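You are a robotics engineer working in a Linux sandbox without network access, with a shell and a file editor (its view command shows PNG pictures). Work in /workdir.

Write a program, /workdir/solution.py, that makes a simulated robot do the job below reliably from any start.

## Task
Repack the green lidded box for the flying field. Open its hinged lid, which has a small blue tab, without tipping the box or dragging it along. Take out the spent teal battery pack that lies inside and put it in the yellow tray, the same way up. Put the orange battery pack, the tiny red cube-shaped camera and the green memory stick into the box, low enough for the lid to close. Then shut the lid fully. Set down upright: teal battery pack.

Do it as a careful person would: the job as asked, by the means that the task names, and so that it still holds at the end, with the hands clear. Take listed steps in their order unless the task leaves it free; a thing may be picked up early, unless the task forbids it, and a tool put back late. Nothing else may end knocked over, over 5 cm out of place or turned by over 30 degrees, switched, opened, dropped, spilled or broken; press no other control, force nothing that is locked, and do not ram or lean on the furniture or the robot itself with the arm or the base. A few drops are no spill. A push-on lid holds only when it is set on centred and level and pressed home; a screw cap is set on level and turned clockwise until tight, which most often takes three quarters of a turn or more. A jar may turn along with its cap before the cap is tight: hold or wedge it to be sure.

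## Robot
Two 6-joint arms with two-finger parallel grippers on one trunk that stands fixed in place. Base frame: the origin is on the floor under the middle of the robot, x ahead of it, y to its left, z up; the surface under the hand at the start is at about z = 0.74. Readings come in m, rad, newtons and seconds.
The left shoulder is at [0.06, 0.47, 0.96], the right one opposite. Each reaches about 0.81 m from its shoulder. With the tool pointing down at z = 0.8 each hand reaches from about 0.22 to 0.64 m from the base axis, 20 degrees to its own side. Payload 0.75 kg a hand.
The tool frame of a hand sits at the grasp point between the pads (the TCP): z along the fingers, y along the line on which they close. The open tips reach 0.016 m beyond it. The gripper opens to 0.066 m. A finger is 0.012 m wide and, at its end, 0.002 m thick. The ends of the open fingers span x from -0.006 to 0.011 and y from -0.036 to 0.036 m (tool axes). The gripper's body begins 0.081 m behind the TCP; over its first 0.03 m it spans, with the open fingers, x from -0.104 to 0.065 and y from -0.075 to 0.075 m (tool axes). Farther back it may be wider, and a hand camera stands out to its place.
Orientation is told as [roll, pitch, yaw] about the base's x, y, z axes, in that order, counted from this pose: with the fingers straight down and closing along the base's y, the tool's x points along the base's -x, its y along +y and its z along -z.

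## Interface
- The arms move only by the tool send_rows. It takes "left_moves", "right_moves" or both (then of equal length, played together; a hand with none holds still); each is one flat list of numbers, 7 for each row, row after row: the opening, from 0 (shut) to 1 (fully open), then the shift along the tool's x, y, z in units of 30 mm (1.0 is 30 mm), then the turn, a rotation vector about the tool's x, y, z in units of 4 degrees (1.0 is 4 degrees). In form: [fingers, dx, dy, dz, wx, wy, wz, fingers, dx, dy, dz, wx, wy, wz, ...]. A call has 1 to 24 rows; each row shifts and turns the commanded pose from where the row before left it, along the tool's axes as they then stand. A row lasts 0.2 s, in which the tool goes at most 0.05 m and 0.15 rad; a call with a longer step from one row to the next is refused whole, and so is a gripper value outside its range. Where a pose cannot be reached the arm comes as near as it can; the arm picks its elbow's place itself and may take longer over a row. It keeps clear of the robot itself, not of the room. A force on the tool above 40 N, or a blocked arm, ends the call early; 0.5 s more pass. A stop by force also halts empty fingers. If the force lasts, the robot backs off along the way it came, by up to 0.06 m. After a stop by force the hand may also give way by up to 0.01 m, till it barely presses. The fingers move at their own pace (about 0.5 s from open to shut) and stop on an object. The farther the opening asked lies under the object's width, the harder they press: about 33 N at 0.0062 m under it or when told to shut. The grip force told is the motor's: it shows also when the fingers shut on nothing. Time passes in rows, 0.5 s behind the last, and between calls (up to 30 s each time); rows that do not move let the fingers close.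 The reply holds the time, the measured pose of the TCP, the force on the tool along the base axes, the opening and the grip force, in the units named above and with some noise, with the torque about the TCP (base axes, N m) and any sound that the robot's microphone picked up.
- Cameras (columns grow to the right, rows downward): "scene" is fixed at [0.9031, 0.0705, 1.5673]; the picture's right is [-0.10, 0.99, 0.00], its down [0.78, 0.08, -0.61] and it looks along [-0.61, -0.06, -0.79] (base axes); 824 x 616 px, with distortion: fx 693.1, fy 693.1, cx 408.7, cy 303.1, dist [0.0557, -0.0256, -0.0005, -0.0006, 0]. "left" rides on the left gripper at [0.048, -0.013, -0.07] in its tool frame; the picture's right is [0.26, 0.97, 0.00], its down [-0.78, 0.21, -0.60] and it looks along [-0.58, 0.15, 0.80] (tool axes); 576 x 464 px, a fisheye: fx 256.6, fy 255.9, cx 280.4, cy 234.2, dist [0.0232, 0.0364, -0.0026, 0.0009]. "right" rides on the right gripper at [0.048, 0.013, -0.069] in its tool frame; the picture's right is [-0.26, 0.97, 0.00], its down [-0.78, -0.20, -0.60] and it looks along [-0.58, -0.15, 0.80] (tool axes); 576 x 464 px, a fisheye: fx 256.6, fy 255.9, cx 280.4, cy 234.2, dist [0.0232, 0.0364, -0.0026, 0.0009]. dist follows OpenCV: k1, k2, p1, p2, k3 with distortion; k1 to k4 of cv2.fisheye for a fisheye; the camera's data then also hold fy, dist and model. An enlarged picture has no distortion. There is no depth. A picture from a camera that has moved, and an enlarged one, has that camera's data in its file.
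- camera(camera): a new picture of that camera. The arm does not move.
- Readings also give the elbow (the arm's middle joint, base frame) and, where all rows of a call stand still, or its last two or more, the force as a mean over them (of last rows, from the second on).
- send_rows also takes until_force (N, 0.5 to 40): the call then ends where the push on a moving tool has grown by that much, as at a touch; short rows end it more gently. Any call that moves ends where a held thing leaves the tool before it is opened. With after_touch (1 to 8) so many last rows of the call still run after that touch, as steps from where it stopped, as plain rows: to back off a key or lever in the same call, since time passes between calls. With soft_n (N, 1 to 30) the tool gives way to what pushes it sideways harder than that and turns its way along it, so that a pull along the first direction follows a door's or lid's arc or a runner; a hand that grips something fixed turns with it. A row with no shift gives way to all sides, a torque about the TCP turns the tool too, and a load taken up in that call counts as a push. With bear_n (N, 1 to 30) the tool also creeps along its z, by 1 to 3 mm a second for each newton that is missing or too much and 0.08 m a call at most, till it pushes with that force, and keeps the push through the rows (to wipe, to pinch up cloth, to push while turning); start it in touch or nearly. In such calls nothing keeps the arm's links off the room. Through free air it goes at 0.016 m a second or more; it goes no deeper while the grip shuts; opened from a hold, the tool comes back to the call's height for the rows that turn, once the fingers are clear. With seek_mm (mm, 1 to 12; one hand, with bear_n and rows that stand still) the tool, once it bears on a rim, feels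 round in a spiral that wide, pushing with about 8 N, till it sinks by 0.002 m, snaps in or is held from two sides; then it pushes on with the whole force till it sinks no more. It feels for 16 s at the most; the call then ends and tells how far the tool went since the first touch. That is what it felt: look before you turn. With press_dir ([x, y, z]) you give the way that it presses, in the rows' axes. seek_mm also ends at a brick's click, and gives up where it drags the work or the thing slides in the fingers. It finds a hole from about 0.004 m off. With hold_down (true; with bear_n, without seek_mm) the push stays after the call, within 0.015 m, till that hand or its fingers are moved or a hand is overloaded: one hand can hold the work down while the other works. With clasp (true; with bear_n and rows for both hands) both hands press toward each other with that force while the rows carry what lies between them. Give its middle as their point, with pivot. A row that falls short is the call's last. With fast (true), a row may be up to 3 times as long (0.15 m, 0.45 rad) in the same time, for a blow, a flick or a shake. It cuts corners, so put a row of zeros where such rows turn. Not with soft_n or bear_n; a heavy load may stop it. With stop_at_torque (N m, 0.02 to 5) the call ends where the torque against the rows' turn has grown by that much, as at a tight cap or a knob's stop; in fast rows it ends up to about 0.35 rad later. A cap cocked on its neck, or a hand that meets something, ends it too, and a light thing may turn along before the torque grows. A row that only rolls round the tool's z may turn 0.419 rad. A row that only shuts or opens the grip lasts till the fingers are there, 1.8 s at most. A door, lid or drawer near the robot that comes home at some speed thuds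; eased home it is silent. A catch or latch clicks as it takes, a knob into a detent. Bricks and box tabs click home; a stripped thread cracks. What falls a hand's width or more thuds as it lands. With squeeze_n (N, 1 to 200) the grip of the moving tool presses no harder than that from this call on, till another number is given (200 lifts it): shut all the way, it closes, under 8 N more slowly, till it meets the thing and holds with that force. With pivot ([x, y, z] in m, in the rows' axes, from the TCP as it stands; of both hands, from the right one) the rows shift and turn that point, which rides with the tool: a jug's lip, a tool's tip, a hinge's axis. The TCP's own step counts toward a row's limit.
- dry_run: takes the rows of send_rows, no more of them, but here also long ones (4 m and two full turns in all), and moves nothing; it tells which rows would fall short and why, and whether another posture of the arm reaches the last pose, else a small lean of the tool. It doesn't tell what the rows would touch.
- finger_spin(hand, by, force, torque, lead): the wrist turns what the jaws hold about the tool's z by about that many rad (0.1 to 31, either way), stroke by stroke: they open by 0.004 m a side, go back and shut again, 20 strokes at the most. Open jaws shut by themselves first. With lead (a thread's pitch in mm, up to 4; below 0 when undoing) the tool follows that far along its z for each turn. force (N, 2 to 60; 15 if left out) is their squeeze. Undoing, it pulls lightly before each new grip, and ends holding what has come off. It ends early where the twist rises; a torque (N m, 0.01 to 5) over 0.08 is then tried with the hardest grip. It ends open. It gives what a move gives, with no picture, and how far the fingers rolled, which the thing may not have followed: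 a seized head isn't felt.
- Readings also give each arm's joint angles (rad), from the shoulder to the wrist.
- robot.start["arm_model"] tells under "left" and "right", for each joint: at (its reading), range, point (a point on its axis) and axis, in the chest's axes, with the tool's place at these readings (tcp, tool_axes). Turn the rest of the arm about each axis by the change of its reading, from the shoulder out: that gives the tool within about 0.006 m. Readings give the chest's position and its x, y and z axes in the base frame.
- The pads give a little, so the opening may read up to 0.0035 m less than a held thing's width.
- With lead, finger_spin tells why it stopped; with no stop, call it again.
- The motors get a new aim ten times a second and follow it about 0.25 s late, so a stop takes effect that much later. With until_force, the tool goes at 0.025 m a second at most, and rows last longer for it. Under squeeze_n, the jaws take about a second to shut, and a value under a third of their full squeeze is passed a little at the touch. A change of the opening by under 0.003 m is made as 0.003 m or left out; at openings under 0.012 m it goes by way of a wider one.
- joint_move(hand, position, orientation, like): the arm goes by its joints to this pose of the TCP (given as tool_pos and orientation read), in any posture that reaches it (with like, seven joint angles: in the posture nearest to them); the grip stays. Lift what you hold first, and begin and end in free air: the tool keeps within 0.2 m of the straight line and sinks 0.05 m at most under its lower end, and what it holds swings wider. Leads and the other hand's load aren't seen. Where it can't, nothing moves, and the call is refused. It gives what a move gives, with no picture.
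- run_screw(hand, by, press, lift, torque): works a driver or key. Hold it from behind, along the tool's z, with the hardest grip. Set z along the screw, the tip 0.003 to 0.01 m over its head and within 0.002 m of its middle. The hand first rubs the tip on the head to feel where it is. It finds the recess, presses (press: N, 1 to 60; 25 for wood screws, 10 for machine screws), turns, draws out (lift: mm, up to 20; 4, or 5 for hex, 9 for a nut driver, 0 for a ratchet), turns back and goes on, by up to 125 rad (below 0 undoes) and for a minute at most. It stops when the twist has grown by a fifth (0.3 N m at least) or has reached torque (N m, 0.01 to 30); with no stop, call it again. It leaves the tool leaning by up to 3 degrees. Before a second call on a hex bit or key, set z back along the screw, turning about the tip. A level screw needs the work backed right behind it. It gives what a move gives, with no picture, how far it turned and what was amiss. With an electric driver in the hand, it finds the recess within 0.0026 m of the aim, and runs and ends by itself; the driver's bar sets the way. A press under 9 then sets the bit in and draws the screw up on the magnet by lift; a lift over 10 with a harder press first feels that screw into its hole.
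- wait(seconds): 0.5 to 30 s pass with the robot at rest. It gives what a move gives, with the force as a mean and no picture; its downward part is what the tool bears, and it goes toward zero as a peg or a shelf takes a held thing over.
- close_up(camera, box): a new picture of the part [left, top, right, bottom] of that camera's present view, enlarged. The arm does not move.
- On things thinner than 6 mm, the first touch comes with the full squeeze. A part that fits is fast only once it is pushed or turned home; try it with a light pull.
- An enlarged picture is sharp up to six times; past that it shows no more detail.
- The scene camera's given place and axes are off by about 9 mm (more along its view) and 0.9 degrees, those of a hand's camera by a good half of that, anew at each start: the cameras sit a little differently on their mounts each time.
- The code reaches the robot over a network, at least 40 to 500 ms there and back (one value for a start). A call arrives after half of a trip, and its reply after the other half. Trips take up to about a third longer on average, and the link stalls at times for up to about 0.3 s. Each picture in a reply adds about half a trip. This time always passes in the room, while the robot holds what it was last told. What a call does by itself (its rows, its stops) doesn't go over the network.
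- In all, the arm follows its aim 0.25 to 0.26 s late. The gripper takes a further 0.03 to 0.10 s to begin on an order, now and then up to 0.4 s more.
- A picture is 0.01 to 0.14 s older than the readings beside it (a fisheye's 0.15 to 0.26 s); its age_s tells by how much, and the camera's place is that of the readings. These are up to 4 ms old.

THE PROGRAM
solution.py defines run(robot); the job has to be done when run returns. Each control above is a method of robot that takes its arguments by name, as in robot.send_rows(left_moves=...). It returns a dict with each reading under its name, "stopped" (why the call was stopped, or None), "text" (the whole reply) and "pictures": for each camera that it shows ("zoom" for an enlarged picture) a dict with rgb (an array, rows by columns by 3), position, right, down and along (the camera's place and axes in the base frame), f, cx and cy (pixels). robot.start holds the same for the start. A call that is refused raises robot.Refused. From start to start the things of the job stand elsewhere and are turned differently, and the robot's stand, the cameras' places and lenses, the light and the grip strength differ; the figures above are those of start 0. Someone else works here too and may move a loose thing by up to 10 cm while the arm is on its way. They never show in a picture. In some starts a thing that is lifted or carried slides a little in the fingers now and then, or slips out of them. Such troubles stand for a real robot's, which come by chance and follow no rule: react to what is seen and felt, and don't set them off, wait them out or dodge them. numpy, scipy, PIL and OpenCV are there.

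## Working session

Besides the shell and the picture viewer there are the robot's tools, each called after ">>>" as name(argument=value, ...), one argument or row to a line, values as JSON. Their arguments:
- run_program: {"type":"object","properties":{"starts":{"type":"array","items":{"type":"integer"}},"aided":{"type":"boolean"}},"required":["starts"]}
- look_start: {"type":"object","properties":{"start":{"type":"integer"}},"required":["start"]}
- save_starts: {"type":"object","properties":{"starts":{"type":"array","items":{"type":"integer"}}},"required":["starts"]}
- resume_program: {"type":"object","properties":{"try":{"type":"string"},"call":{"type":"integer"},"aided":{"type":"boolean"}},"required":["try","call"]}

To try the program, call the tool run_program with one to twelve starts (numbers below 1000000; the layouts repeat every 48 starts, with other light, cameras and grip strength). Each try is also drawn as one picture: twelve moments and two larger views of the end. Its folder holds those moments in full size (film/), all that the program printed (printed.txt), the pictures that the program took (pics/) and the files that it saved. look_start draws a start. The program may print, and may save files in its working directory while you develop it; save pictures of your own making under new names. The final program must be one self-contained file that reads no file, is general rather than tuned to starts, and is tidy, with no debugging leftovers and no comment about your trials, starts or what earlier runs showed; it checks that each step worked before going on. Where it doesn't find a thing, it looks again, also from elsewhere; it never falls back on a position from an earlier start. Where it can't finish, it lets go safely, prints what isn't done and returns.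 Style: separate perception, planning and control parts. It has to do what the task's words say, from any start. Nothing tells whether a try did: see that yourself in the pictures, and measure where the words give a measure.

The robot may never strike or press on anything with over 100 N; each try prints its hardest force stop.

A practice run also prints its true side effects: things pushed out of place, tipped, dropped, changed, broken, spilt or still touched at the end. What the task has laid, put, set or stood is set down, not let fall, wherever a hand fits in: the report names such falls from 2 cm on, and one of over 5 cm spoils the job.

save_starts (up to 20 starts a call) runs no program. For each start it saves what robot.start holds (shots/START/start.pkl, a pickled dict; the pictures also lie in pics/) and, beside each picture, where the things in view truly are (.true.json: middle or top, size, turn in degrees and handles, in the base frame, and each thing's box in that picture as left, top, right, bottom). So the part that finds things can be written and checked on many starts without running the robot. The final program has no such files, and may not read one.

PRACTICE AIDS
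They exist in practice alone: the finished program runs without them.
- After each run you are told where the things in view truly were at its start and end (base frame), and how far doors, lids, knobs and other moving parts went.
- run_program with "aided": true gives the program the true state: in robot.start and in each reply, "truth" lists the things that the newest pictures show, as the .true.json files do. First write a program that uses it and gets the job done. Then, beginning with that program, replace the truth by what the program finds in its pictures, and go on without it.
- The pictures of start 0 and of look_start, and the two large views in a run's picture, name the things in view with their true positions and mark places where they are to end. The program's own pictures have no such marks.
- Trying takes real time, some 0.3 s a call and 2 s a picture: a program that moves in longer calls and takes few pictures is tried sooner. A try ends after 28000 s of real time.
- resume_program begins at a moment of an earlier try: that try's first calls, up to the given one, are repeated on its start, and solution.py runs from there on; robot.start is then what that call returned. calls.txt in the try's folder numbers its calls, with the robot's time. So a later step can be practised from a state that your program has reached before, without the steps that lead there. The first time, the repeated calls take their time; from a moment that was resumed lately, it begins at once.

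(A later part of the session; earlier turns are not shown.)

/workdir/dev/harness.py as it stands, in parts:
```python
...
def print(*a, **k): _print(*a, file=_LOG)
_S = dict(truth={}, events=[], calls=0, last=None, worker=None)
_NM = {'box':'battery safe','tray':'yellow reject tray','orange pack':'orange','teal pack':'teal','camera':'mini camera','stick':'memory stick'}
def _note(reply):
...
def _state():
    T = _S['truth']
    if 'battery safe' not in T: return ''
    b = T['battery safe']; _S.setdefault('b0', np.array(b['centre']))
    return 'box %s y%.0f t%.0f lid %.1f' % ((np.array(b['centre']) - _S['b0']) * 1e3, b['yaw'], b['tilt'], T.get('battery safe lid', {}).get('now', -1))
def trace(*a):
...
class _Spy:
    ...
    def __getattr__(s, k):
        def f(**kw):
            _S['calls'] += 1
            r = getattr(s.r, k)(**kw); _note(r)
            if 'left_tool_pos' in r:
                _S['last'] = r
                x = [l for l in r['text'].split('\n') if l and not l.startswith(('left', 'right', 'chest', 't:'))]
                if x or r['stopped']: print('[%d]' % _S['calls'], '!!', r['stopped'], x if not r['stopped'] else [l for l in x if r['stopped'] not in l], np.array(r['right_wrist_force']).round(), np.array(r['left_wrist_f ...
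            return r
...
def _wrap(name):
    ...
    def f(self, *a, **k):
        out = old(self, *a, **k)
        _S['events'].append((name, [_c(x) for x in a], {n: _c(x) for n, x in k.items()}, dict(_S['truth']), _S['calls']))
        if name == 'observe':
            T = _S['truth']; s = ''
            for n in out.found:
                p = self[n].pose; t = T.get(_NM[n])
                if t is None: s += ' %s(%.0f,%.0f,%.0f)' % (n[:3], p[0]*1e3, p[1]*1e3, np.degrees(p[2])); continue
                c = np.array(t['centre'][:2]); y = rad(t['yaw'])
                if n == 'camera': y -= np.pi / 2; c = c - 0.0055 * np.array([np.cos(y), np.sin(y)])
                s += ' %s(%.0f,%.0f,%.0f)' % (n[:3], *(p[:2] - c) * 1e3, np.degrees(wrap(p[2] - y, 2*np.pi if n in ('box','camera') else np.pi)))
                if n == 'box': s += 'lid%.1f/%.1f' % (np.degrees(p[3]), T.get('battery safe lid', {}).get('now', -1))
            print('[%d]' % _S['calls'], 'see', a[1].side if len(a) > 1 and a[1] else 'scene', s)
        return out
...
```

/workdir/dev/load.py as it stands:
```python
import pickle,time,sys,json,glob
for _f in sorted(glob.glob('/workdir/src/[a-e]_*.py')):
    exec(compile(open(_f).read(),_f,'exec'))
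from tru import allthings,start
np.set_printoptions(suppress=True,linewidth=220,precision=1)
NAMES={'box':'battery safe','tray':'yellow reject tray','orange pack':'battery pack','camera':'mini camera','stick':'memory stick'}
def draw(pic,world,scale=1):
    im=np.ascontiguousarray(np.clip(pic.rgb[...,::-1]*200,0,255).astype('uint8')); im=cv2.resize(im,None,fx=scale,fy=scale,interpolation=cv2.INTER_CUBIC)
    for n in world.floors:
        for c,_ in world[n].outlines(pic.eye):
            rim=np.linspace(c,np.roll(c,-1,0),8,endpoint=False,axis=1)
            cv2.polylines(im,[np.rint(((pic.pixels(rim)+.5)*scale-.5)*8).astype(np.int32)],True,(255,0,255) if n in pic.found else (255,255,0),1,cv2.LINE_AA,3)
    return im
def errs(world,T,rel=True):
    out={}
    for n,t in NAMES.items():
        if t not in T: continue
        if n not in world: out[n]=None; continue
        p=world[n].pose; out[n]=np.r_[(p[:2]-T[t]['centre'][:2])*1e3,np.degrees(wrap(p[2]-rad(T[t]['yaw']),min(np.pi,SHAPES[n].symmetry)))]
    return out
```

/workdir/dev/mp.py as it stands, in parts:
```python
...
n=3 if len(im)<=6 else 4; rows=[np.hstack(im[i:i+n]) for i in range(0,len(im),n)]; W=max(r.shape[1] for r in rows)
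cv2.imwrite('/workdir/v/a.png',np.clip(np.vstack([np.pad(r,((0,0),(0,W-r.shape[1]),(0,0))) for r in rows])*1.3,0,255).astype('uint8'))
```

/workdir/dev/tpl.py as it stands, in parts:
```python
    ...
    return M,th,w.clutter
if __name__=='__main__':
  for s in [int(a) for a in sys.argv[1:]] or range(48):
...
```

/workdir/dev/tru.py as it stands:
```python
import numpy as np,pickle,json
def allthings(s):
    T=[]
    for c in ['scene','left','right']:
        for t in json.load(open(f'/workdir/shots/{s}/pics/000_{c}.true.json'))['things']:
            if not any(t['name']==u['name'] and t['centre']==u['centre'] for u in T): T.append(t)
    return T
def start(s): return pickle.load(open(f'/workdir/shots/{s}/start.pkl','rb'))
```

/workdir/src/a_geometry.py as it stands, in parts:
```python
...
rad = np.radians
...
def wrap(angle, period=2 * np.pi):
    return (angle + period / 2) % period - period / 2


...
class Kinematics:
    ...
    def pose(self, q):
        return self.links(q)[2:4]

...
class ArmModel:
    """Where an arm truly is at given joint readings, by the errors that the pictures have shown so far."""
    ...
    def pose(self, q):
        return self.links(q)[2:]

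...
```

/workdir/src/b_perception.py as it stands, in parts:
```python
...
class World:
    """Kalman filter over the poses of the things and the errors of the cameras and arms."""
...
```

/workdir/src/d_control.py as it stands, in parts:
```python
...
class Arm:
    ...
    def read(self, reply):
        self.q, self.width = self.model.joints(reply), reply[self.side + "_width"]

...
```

```bash
cd /workdir && python - <<'EOF'
s=open('/workdir/dev/harness.py').read()
s=s.replace("not l.startswith(('left', 'right', 'chest', 't:'))","not l.startswith(('left', 'right', 'chest', 't:', 'stops so far'))")
s=s.replace("'!!', r['stopped'], x if","'!!', (r['stopped'] or '')[:110], x if")
open('/workdir/dev/harness.py','w').write(s)
EOF
cat > dev/rp.py <<'EOF'
# replay perception: rp.py RUN [calls to draw...]   (env Q=1: only large errors)
from load import *
import os,types
NM={'box':'battery safe','tray':'yellow reject tray','orange pack':'orange','teal pack':'teal','camera':'mini camera','stick':'memory stick'}
def replay(run,show=(),quiet=False,hook=None):
    st,ev=pickle.load(open(glob.glob(f'/workdir/runs/{run}*/events.pkl')[0],'rb'))
    M={k:ArmModel(st,k) for k in('left','right')}; w=World(list(M.values())); ims=[]
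    def c(x):
        if isinstance(x,str) and x in M: return M[x]
        if isinstance(x,dict) and 'held' in x: return types.SimpleNamespace(name=x['held'],model=M[x['side']],corners=x['corners'],origin=x['origin'],axes=x['axes'])
        return x
    for name,a,k,T,call in ev:
        a=[c(x) for x in a]; k={n:c(x) for n,x in k.items()}
        if hook: hook(w,name,a,k,call)
        if name!='observe' and isinstance(a[0],str) and a[0] not in w and name=='disturb': continue
        out=getattr(w,name)(*a,**k)
        if name!='observe': continue
        s=''; bad=False
        b=w['box'].pose[:2]-T['battery safe']['centre'][:2] if 'box' in w and 'battery safe' in T else np.zeros(2)
        for n in out.found:
            p=w[n].pose; t=T.get(NM[n])
            if t is None: s+=' %s?'%n[:3]; continue
            cc=np.array(t['centre'][:2]); y=rad(t['yaw'])
            if n=='camera': y-=np.pi/2; cc=cc-0.0055*np.array([np.cos(y),np.sin(y)])
            e=(p[:2]-cc-(b if n!='box' else 0))*1e3; ey=np.degrees(wrap(p[2]-y,2*np.pi if n in('box','camera') else np.pi))
            s+=' %s(%.0f,%.0f,%.0f)'%(n[:3],*e,ey); bad|=np.hypot(*e)>(15 if n=='box' else 10) or abs(ey)>5
            if n=='box':
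                L=T.get('battery safe lid',{}).get('now',-1); s+='lid%.1f/%.1f'%(np.degrees(p[3]),L); bad|=abs(np.degrees(p[3])-L)>(1 if L<5 else 4)
        if bad and call>0 or not quiet or call in show: print(run,call,a[1].side if len(a)>1 and a[1] else 'scene',s)
        if call in show:
            im=draw(out,w); im[~out.usable]=im[~out.usable]//2+np.uint8([60,0,0]); ims.append(cv2.resize(im,(int(im.shape[1]*464/im.shape[0]),464),interpolation=cv2.INTER_AREA))
        if show and call>=max(show): break
    if ims:
        rows=[np.hstack(ims[i:i+3]) for i in range(0,len(ims),3)]; W=max(r.shape[1] for r in rows)
        cv2.imwrite('/workdir/v/a.png',np.vstack([np.pad(r,((0,0),(0,W-r.shape[1]),(0,0))) for r in rows]))
    return w
if __name__=='__main__':
    replay(sys.argv[1],[int(a) for a in sys.argv[2:]],quiet=bool(os.environ.get('Q')) or len(sys.argv)>2)
EOF
tail -1 runs/030_start2/log.txt; grep ' catch ' runs/030_start13/log.txt | head -24 | cut -c1-175 | tail -16; cd dev; OMP_NUM_THREADS=1 python rp.py 030_start13 66 113 129 136 234 259
```

```text
calls 563 real 1688 sim 1514.5 box [  2. -31.   0.] y2 t0 lid -0.0
[48] catch 25 6 66.0 0.0 [-50.5 -82.2  57.9] [ -4.6 -84.4  44.2] [-30.1  77.4  63.2] 13.0 | F [ -8. -29.   6.] [ 9. 21. -0.] box [ 0. -2.  0.] y0 t0 lid -0.0
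[49] catch 25 6 57.9 3.0 [-53.2 -82.5  48. ] [ -6.7 -84.7  36.2] [-30.1  77.4  63.2] 14.9 | F [ 18. -21.  -9.] [10. 21.  0.] box [ 0. -2.  0.] y0 t0 lid -0.0
[50] catch 12 3 57.9 3.0 [-55.6 -82.6  48.7] [ -9.1 -84.4  36.8] [-30.3  77.9  63. ] 16.8 | F [ 16.  -9. -11.] [ 9. 11. 12.] box [ 0. -2.  0.] y0 t0 lid -0.0
[51] catch 0 0 57.9 3.0 [-54.  -81.6  50.7] [ -7.6 -84.   38.6] [-41.   80.2  46.7] 18.6 | F [ 3. -1. -9.] [ 2. -2.  3.] box [ 0. -2.  0.] y0 t0 lid -0.0
[80] catch 0 0 62.0 0.0 [-51.8 -80.4  62.1] [ -5.9 -82.8  48.3] [-38.7  80.6  59. ] -0.3 | F [-14.  -4.   5.] [-14.  13.   3.] box [ 0. -2.  0.] y0 t0 lid -0.0
[81] catch 8 0 62.0 0.0 [-50.8 -80.4  63. ] [ -4.9 -82.7  49.2] [-38.3  80.2  59.4] -0.9 | F [ -4. -12.  -6.] [ 2.  9. -7.] box [ 0. -2.  0.] y0 t0 lid -0.0
[82] catch 16 0 62.0 0.0 [-50.9 -80.3  64.2] [ -4.9 -82.4  50.6] [-37.2  80.3  60.5] -1.2 | F [ -4. -19.  -4.] [ 9. 12. -8.] box [ 0. -2.  0.] y0 t0 lid -0.0
[83] catch 16 0 67.0 0.0 [-52.6 -80.2  63.6] [ -6.7 -82.4  49.8] [-36.9  80.2  60.8] -0.9 | F [ 16. -12. -11.] [-8. 25.  5.] box [ 0. -2.  0.] y0 t0 lid -0.0
[84] catch 16 0 69.0 0.0 [-53.  -80.4  65.1] [ -7.1 -82.5  51.3] [-36.2  79.8  60.9] -0.4 | F [ 16. -11. -11.] [-4. 20.  7.] box [ 0. -2.  0.] y-1 t0 lid -0.0
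[85] catch 16 0 71.0 0.0 [-53.3 -80.4  67.8] [ -7.4 -82.6  53.9] [-36.   79.8  60.8] 0.1 | F [ 17. -10. -11.] [-5. 21.  5.] box [ 0. -2.  0.] y-1 t0 lid -0.0
[86] catch 16 0 73.0 0.0 [-53.9 -80.2  70.2] [ -8.  -82.3  56.3] [-35.7  79.5  60.6] 0.6 | F [ 16. -10. -12.] [-1. 19.  5.] box [ 0. -2.  0.] y-1 t0 lid 0.1
[87] catch 16 0 75.0 0.0 [-54.4 -80.1  70.1] [ -8.5 -82.3  56.1] [-35.6  79.4  60.5] 1.0 | F [ 17. -11. -12.] [-4. 21.  6.] box [ 0. -2.  0.] y-1 t0 lid 0.1
[88] catch 18 3 70.1 0.0 [-52.6 -80.3  69.9] [ -6.5 -82.2  56.4] [-35.3  79.6  60.4] 1.3 | F [-14. -26.   8.] [-7. 26.  6.] box [ 0. -3.  0.] y-1 t0 lid 0.1
[89] catch 25 6 70.1 0.0 [-51.5 -79.9  69.9] [ -5.4 -81.9  56.6] [-35.   79.3  60.7] 1.6 | F [ -9. -31.  11.] [13. 15. -7.] box [ 0. -3.  0.] y-1 t0 lid 0.0
[90] catch 25 6 69.9 3.0 [-49.4 -80.2  69.8] [ -2.8 -82.5  58.5] [-35.   79.3  60.9] 2.0 | F [ 17. -21.  -3.] [ 8. 20.  2.] box [ 0. -2.  0.] y-1 t0 lid 0.0
[91] catch 25 6 69.9 4.5 [-51.8 -80.2  69.8] [ -4.9 -82.5  59.6] [-35.2  79.4  60.7] 2.6 | F [ 17. -19.  -3.] [ 5. 22.  4.] box [ 0. -3.  0.] y-1 t0 lid 0.0
030_start13 66 right  box(-7,-2,0)lid0.3/-0.0 tra(3,-1,0) ora(10,-5,-6)
030_start13 104 right  box(-5,-3,2)lid3.8/2.6 tra(1,-0,0) ora(-3,-2,-0)
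030_start13 113 scene  box(-7,-2,1)lid60.0/58.2 tra(3,-1,0) ora(-1,-3,1)
030_start13 129 right  box(-6,-2,1)lid105.0/104.6 tra(4,-1,1) ora(26,9,-81) tea(-0,0,1) sti(-8,0,1)
030_start13 136 right  box(-6,-2,1)lid105.0/104.6 tra(5,-1,1) ora(26,7,-84) tea(0,0,1)
030_start13 234 right  box(-5,-1,1)lid105.0/104.6 tra(2,-1,0) tea(5,-4,0)
030_start13 259 scene  box(-6,-2,0)lid41.6/-0.0 tra(4,1,0) tea(-0,-2,1)
```

View /workdir/v/a.png

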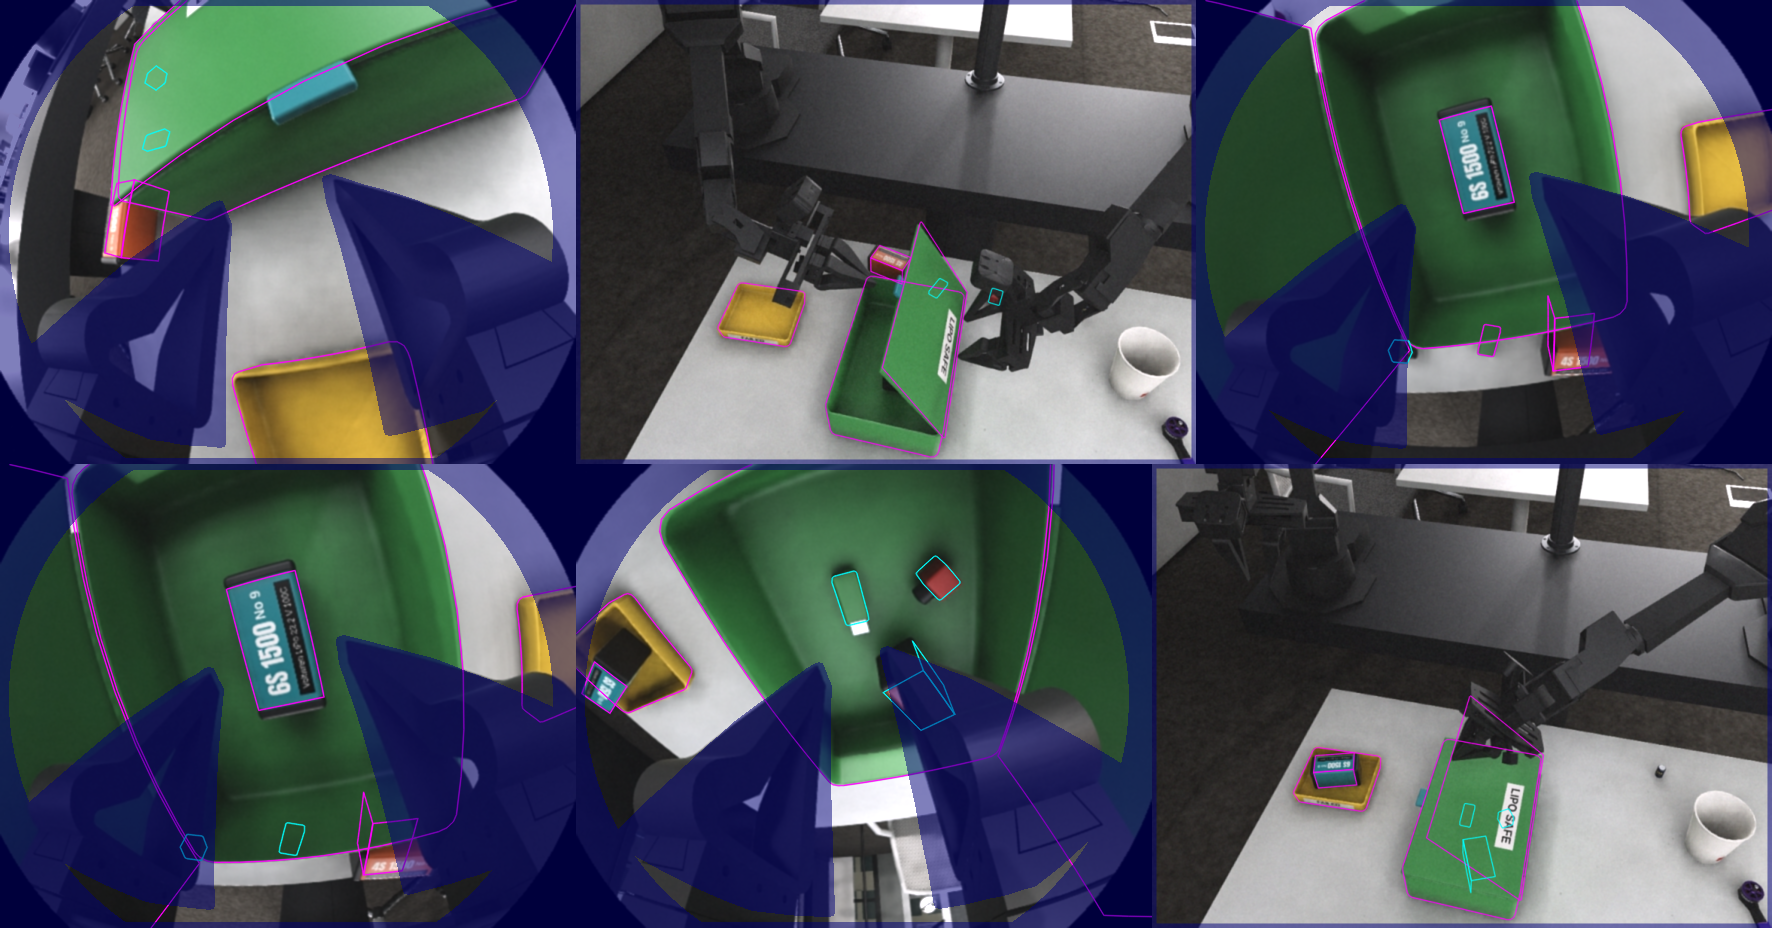

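```bash
cd /workdir && grep ' catch ' runs/030_start13/log.txt | head -9 | cut -c1-175; sed -n 6,11p runs/030_start13/log.txt | cut -c1-150;  grep ' catch ' runs/030_start13/log.txt | tail -11 | cut -c1-175
```

```text
[40] catch 0 0 62.0 0.0 [-51.9 -80.5  60.8] [ -6.1 -82.9  46.5] [-39.3  80.9  59.9] -0.4 | F [-14.  -5.   6.] [-12.  12.   4.] box [0. 0. 0.] y0 t0 lid -0.0
[41] catch 8 0 62.0 0.0 [-50.4 -80.8  61.8] [ -4.6 -83.2  47.8] [-36.3  80.   62.3] -0.5 | F [ -1. -10.  -8.] [-2. 14. -3.] box [0. 0. 0.] y0 t0 lid -0.0
[42] catch 16 0 62.0 0.0 [-48.8 -80.8  63.2] [ -2.9 -83.   49.5] [-33.8  79.5  63.9] 0.9 | F [ -5. -20.  -6.] [ 2. 17. -5.] box [ 0. -1.  0.] y0 t0 lid -0.0
[43] catch 16 0 67.0 0.0 [-51.3 -81.6  62.3] [ -5.4 -83.8  48.2] [-31.9  78.3  63.3] 3.3 | F [ 18. -11. -11.] [-3. 22. 10.] box [ 0. -1.  0.] y0 t0 lid -0.0
[44] catch 16 0 69.0 0.0 [-52.7 -82.   63.3] [ -6.9 -84.2  49.1] [-30.8  77.9  63.4] 5.3 | F [ 17. -12. -12.] [ 5. 18. 11.] box [ 0. -2.  0.] y0 t0 lid -0.0
[45] catch 16 0 71.0 0.0 [-52.8 -82.3  64.2] [ -7.  -84.6  49.9] [-30.7  77.8  63.2] 7.3 | F [  9. -15. -10.] [ 5. 17. 10.] box [ 0. -2.  0.] y0 t0 lid -0.0
[46] catch 16 0 73.0 0.0 [-52.7 -82.1  66. ] [ -6.9 -84.4  51.8] [-30.7  77.8  63.2] 9.2 | F [ 10. -16. -10.] [ 3. 18. 13.] box [ 0. -2.  0.] y0 t0 lid -0.0
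[47] catch 18 3 66.0 0.0 [-51.8 -82.1  59.3] [ -5.9 -84.1  45.5] [-30.1  77.8  63. ] 11.2 | F [-16. -27.   7.] [ 1. 24. 15.] box [ 0. -2.  0.] y0 t0 lid -0.0
[48] catch 25 6 66.0 0.0 [-50.5 -82.2  57.9] [ -4.6 -84.4  44.2] [-30.1  77.4  63.2] 13.0 | F [ -8. -29.   6.] [ 9. 21. -0.] box [ 0. -2.  0.] y0 t0 lid -0.0
[14] see right  box(-6,-2,1)lid0.0/-0.0 tra(-3,-4,1) sti(-12,-4,-0) cam(-9,-6,1)
[17] see right  box(-6,-2,1)lid0.0/-0.0 tra(-1,-2,1) ora(-5,-5,1) sti(-12,-3,1)
[20] see right  box(-8,-2,1)lid0.0/-0.0 tra(-4,-3,1) ora(-8,-5,2)
[25] see right  box(-8,-2,1)lid0.0/-0.0 tra(-3,-3,0)
[32] see left  box(-7,-3,1)lid0.0/-0.0 ora(-7,-5,2) sti(-13,-4,2) cam(-10,-6,0)
[36] see left  sti(-14,-3,2)
[91] catch 25 6 69.9 4.5 [-51.8 -80.2  69.8] [ -4.9 -82.5  59.6] [-35.2  79.4  60.7] 2.6 | F [ 17. -19.  -3.] [ 5. 22.  4.] box [ 0. -3.  0.] y-1 t0 lid 0.0
[92] catch 25 6 69.9 6.0 [-51.8 -80.4  69.9] [ -4.8 -83.3  60.5] [-35.4  79.3  60.4] 3.0 | F [ 19. -20.  -4.] [ 3. 24.  5.] box [ 0. -3.  0.] y-1 t0 lid 0.1
[93] catch 25 6 69.9 7.5 [-51.8 -80.4  69.7] [ -4.8 -83.4  60.9] [-35.3  79.4  60.2] 3.2 | F [ 15. -21.  -3.] [-5. 30.  7.] box [ 0. -3.  0.] y-1 t0 lid 0.1
[94] catch 25 6 69.9 9.0 [-52.1 -80.6  69.7] [ -4.9 -84.   61.7] [-34.9  79.3  60.1] 3.4 | F [ 18. -20.  -4.] [-1. 27.  6.] box [ 0. -3.  0.] y-1 t0 lid 0.2
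[95] catch 25 6 69.9 10.5 [-52.2 -80.8  69.7] [ -4.8 -84.2  62.9] [-34.8  79.1  60. ] 3.4 | F [ 17. -20.  -4.] [-2. 27.  6.] box [ 0. -3.  0.] y-1 t0 lid 0.6
[96] catch 25 6 69.9 12.0 [-52.1 -81.2  69.6] [ -4.5 -84.6  64.4] [-35.2  78.7  59.9] 3.4 | F [ 16. -19.  -4.] [-1. 26.  5.] box [ 0. -3.  0.] y0 t0 lid 1.1
[97] catch 25 6 69.9 13.5 [-52.8 -81.4  69.8] [ -4.9 -84.   66.9] [-35.3  78.5  59.7] 3.4 | F [ 16. -19.  -3.] [-1. 27.  6.] box [ 0. -3.  0.] y0 t0 lid 3.3
[98] catch 25 6 69.9 15.0 [-52.8 -81.5  69.8] [ -4.8 -84.   68.2] [-35.5  78.4  59.9] 3.2 | F [ 15. -20.  -4.] [ 8. 17. -8.] box [ 0. -3.  0.] y0 t0 lid 2.7
[99] catch 25 6 69.9 16.5 [-52.6 -81.5  70. ] [ -4.7 -83.9  69.4] [-35.4  78.4  60.2] 3.1 | F [ 15. -21.  -2.] [ 9. 17. -9.] box [ 0. -3.  0.] y-1 t0 lid 3.1
[100] catch 12 3 69.9 16.5 [-52.4 -81.1  69.8] [ -4.4 -83.7  69.6] [-41.   79.6  56.2] 3.3 | F [12. -9. -6.] [ 1. 10.  4.] box [ 0. -3.  0.] y-1 t0 lid 3.2
[101] catch 0 0 69.9 16.5 [-53.2 -81.4  69.8] [ -5.2 -84.1  69.6] [-43.3  81.6  55.3] 1.0 | F [12.  6. -9.] [ 1. -1. -9.] box [ 0. -3.  0.] y-1 t0 lid 3.1
```

```bash
cd /workdir && ls && wc -l src/*.py dev/*.py && cat mk.sh && cat src/a_geometry.py
```

```text
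__pycache__
dev
mk.sh
mont.py
pics
runs
shots
solution.py
src
start0
summ.py
v
   200 src/a_geometry.py
   557 src/b_perception.py
   539 src/c_planning.py
   133 src/d_control.py
   399 src/e_task.py
    30 dev/cal.py
    26 dev/catch_run.py
     9 dev/chk.py
    47 dev/dbg.py
    25 dev/ex.py
    16 dev/exp.py
    68 dev/fing.py
    43 dev/fitlib.py
    36 dev/geo.py
    61 dev/harness.py
    18 dev/hyst.py
    11 dev/hyst2.py
    14 dev/hyst3.py
    17 dev/hyst4.py
    23 dev/hyst_run.py
    21 dev/kin.py
    16 dev/kp.py
    65 dev/lib.py
    20 dev/load.py
    38 dev/mkcal.py
     8 dev/mp.py
     9 dev/mv.py
   158 dev/old_control.py
   137 dev/old_geometry.py
    16 dev/plan48.py
    38 dev/rp.py
    13 dev/t.py
    32 dev/tarm.py
    16 dev/tc.py
    13 dev/tlid.py
     9 dev/tp.py
    42 dev/tpl.py
     8 dev/tru.py
    11 dev/vf.py
    13 dev/vf2.py
   158 dev/x_control.py
  3113 total
#!/bin/bash
# mk.sh dev|final
cd /workdir
if [ "$1" = final ]; then cat src/[a-e]_*.py | grep -v '^ *trace(' > solution.py; else cat src/[a-e]_*.py dev/harness.py > solution.py; fi
python -m py_compile solution.py && wc -l solution.py
import copy

import cv2
import numpy as np
from scipy import ndimage
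from scipy.spatial.transform import Rotation

# ----------------------------------------------------------------------------
# Geometry
# ----------------------------------------------------------------------------

X, Y, Z = np.eye(3)
DOWN = np.diag([-1.0, 1.0, -1.0])
rad = np.radians


def unit(v):
    v = np.asarray(v, float)
    return v / (np.linalg.norm(v, axis=-1, keepdims=True) + 1e-12)


def turn(vector):
    """Rotation matrix of a rotation vector."""
    return Rotation.from_rotvec(np.asarray(vector, float)).as_matrix()


def turn_vector(matrix):
    return Rotation.from_matrix(matrix).as_rotvec()


def about(axis, angle):
    """Rotation matrices about the base axis number `axis`, for any array of angles."""
    angle = np.asarray(angle, float)
    i, j = (axis + 1) % 3, (axis + 2) % 3
    m = np.zeros(angle.shape + (3, 3))
    m[..., axis, axis] = 1.0
    m[..., i, i] = m[..., j, j] = np.cos(angle)
    m[..., j, i] = np.sin(angle)
    m[..., i, j] = -m[..., j, i]
    return m


def rot_x(angle):
    return about(0, angle)


def rot_y(angle):
    return about(1, angle)


def rot_z(angle):
    return about(2, angle)


def wrap(angle, period=2 * np.pi):
    return (angle + period / 2) % period - period / 2


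def frame(z_axis, y_hint):
    """Tool axes with the given z and a y as near to the hint as can be."""
    z = unit(z_axis)
    y = unit(y_hint - z * (z @ y_hint))
    return np.column_stack([np.cross(y, z), y, z])


def block(low, high):
    """The corners of an upright block."""
    return np.array([[x, y, z] for x in (low[0], high[0]) for y in (low[1], high[1]) for z in (low[2], high[2])])


def rounded(half_x, half_y, radius, z):
    """The corners of a level rectangle with rounded corners."""
    return np.array([[sx * (half_x - radius * (1 - np.cos(a))), sy * (half_y - radius * (1 - np.sin(a))), z]
                     for sx in (-1, 1) for sy in (-1, 1) for a in np.linspace(0, np.pi / 2, 4)])


def grid(*choices):
    """All combinations of the choices, as one flat array for each."""
    return [values.ravel() for values in np.meshgrid(*choices, indexing="ij")]


class Kinematics:
    """Nominal model of one arm. Joints: waist, shoulder, elbow, forearm roll, wrist pitch, wrist roll."""

    REAL = [0, 1, 3, 4, 5, 6]

    def __init__(self, start, side):
        model = start["arm_model"][side]
        mirror = np.sign(model["axis"][0][2])
        self.signs = np.array([mirror, 1, 1, mirror, 1, mirror])
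        shoulder, elbow, wrist = (np.array(model["point"][i]) for i in (1, 3, 5))
        self.shoulder = shoulder + start["chest position"]
        self.upper = np.linalg.norm(elbow - shoulder)
        self.fore = np.linalg.norm(wrist - elbow)
        self.hand = np.linalg.norm(np.array(model["tcp"]) - wrist)
        heading = rot_z(mirror * model["at"][0]) @ X
        self.crook = np.arctan2((elbow - shoulder) @ heading, (elbow - shoulder)[2]) - model["at"][1]
        self.low, self.high = np.array(model["range"], float)[self.REAL].T

    def from_reading(self, angles):
        return np.array(angles)[self.REAL] * self.signs

    def to_reading(self, q):
        return [float(v) for v in np.insert(q * self.signs, 2, 0.0)]

    def links(self, q):
        """Elbow, wrist, TCP, tool axes and joint axes, for any array of joint vectors."""
        q = np.asarray(q, float)
        waist = rot_z(q[..., 0])
        elbow = self.shoulder + self.upper * (waist @ rot_y(q[..., 1] + self.crook))[..., 2]
        fore = waist @ rot_y(q[..., 1] + q[..., 2]) @ rot_z(q[..., 3])
        wrist = elbow + self.fore * fore[..., 2]
        tool = fore @ rot_y(q[..., 4]) @ rot_z(q[..., 5])
        axes = np.stack([waist[..., 2], waist[..., 1], waist[..., 1], fore[..., 2], fore[..., 1], tool[..., 2]], -2)
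        return elbow, wrist, wrist + self.hand * tool[..., 2], tool, axes

    def pose(self, q):
        return self.links(q)[2:4]

    def jacobian(self, q):
        elbow, wrist, tcp, _, axes = self.links(q)
        pivots = np.array([self.shoulder, self.shoulder, elbow, wrist, wrist, wrist])
        return np.vstack([np.cross(axes, tcp - pivots).T, axes.T])

    def weight(self, q):
        """Rough torque (N m) of the arm's own weight about each joint."""
        elbow, wrist, _, tool, axes = self.links(q)
        hand = wrist + 0.08 * tool[..., 2] - 0.01 * tool[..., 0]
        masses = [(1, 0.8, (self.shoulder + elbow) / 2), (2, 0.8, (elbow + wrist) / 2), (5, 0.9, hand)]
        pivots = [self.shoulder, self.shoulder, elbow, wrist, wrist, wrist]
        torque = np.zeros(np.shape(q))
        for i in range(1, 6):
            lever = sum(mass * (centre - pivots[i]) for last, mass, centre in masses if last >= i)
            torque[..., i] = 9.8 * (lever[..., 0] * axes[..., i, 1] - lever[..., 1] * axes[..., i, 0])
        return torque

    def solve(self, position, tool):
        """Elbow-up, wrist-down joint vectors for any array of poses; NaN where out of reach."""
        reach = position - self.hand * tool[..., 2] - self.shoulder
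        cosine = ((reach ** 2).sum(-1) - self.upper ** 2 - self.fore ** 2) / (2 * self.upper * self.fore)
        bend = np.arccos(np.where(abs(cosine) <= 1, cosine, np.nan))
        waist = np.arctan2(reach[..., 1], reach[..., 0])
        lift = np.arctan2(np.hypot(reach[..., 0], reach[..., 1]), reach[..., 2])
        lift = lift - np.arctan2(self.fore * np.sin(bend), self.upper + self.fore * cosine)
        m = np.swapaxes(rot_z(waist) @ rot_y(lift + bend), -1, -2) @ tool
        return np.stack([waist, lift - self.crook, bend + self.crook, np.arctan2(m[..., 1, 2], m[..., 0, 2]),
                         np.arccos(np.clip(m[..., 2, 2], -1, 1)), np.arctan2(m[..., 2, 1], -m[..., 2, 0])], -1)


class ArmModel:
    """Where an arm truly is at given joint readings, by the errors that the pictures have shown so far."""

    OFFSET, FLEX, BASE, CAMERA = slice(0, 6), slice(6, 12), slice(12, 15), slice(15, 21)
    SPREAD = np.r_[[0.04] * 6, [0.006] * 6, [0.003] * 3, [0.0035] * 3, [0.007] * 3]

    def __init__(self, start, side):
        self.side, self.kin = side, Kinematics(start, side)
        self.errors = np.zeros(len(self.SPREAD))

    def joints(self, reply):
        """The joint readings, sharpened by the steadier reading of the tool's pose."""
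        q = self.kin.from_reading(reply[self.side + "_joint angles"])
        position, tool = self.kin.pose(q)
        told = Rotation.from_euler("xyz", reply[self.side + "_orientation"]).as_matrix() @ DOWN
        miss = np.r_[reply[self.side + "_tool_pos"] - position, turn_vector(told @ tool.T)]
        jac = self.kin.jacobian(q)
        return q + jac.T @ np.linalg.solve(jac @ jac.T + np.diag([0.01] * 3 + [0.1] * 3), miss)

    def bend(self, q):
        return self.errors[self.OFFSET] + self.errors[self.FLEX] * self.kin.weight(q)

    def links(self, q):
        """Elbow, wrist, TCP and tool axes, for any array of joint readings."""
        elbow, wrist, tcp, tool, _ = self.kin.links(q + self.bend(q))
        base = self.errors[self.BASE]
        return elbow + base, wrist + base, tcp + base, tool

    def pose(self, q):
        return self.links(q)[2:]

    def solve(self, position, tool):
        """Joint readings at which the tool has these poses; NaN where the arm cannot take one."""
        q = self.kin.solve(position - self.errors[self.BASE], tool)
        q = q - self.bend(q)
        within = np.all((q > self.kin.low + 0.04) & (q < self.kin.high - 0.04), -1) & (q[..., 4] > 0.15)
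        return np.where(within[..., None], q, np.nan)

    def through(self, positions, tools):
        """Joint path through a run of poses, or None if the arm cannot follow them smoothly."""
        path = self.solve(positions, tools)
        return path if np.isfinite(path).all() and np.all(abs(np.diff(path, axis=0)) < 0.7) else None

    def line(self, q, position, tool=None, step=0.02):
        """Joint path from q on which the tool goes straight to a pose, or None if the arm cannot follow."""
        begin, axes = self.pose(q)
        swing = np.zeros(3) if tool is None else turn_vector(tool @ axes.T)
        count = int(max(np.linalg.norm(position - begin), 0.2 * np.linalg.norm(swing)) / step - 1e-6) + 1
        shares = np.arange(1, count + 1)[:, None] / count
        path = self.through(begin + shares * (position - begin), turn(shares * swing) @ axes)
        return path if path is not None and np.all(abs(path[0] - q) < 0.7) else None
```

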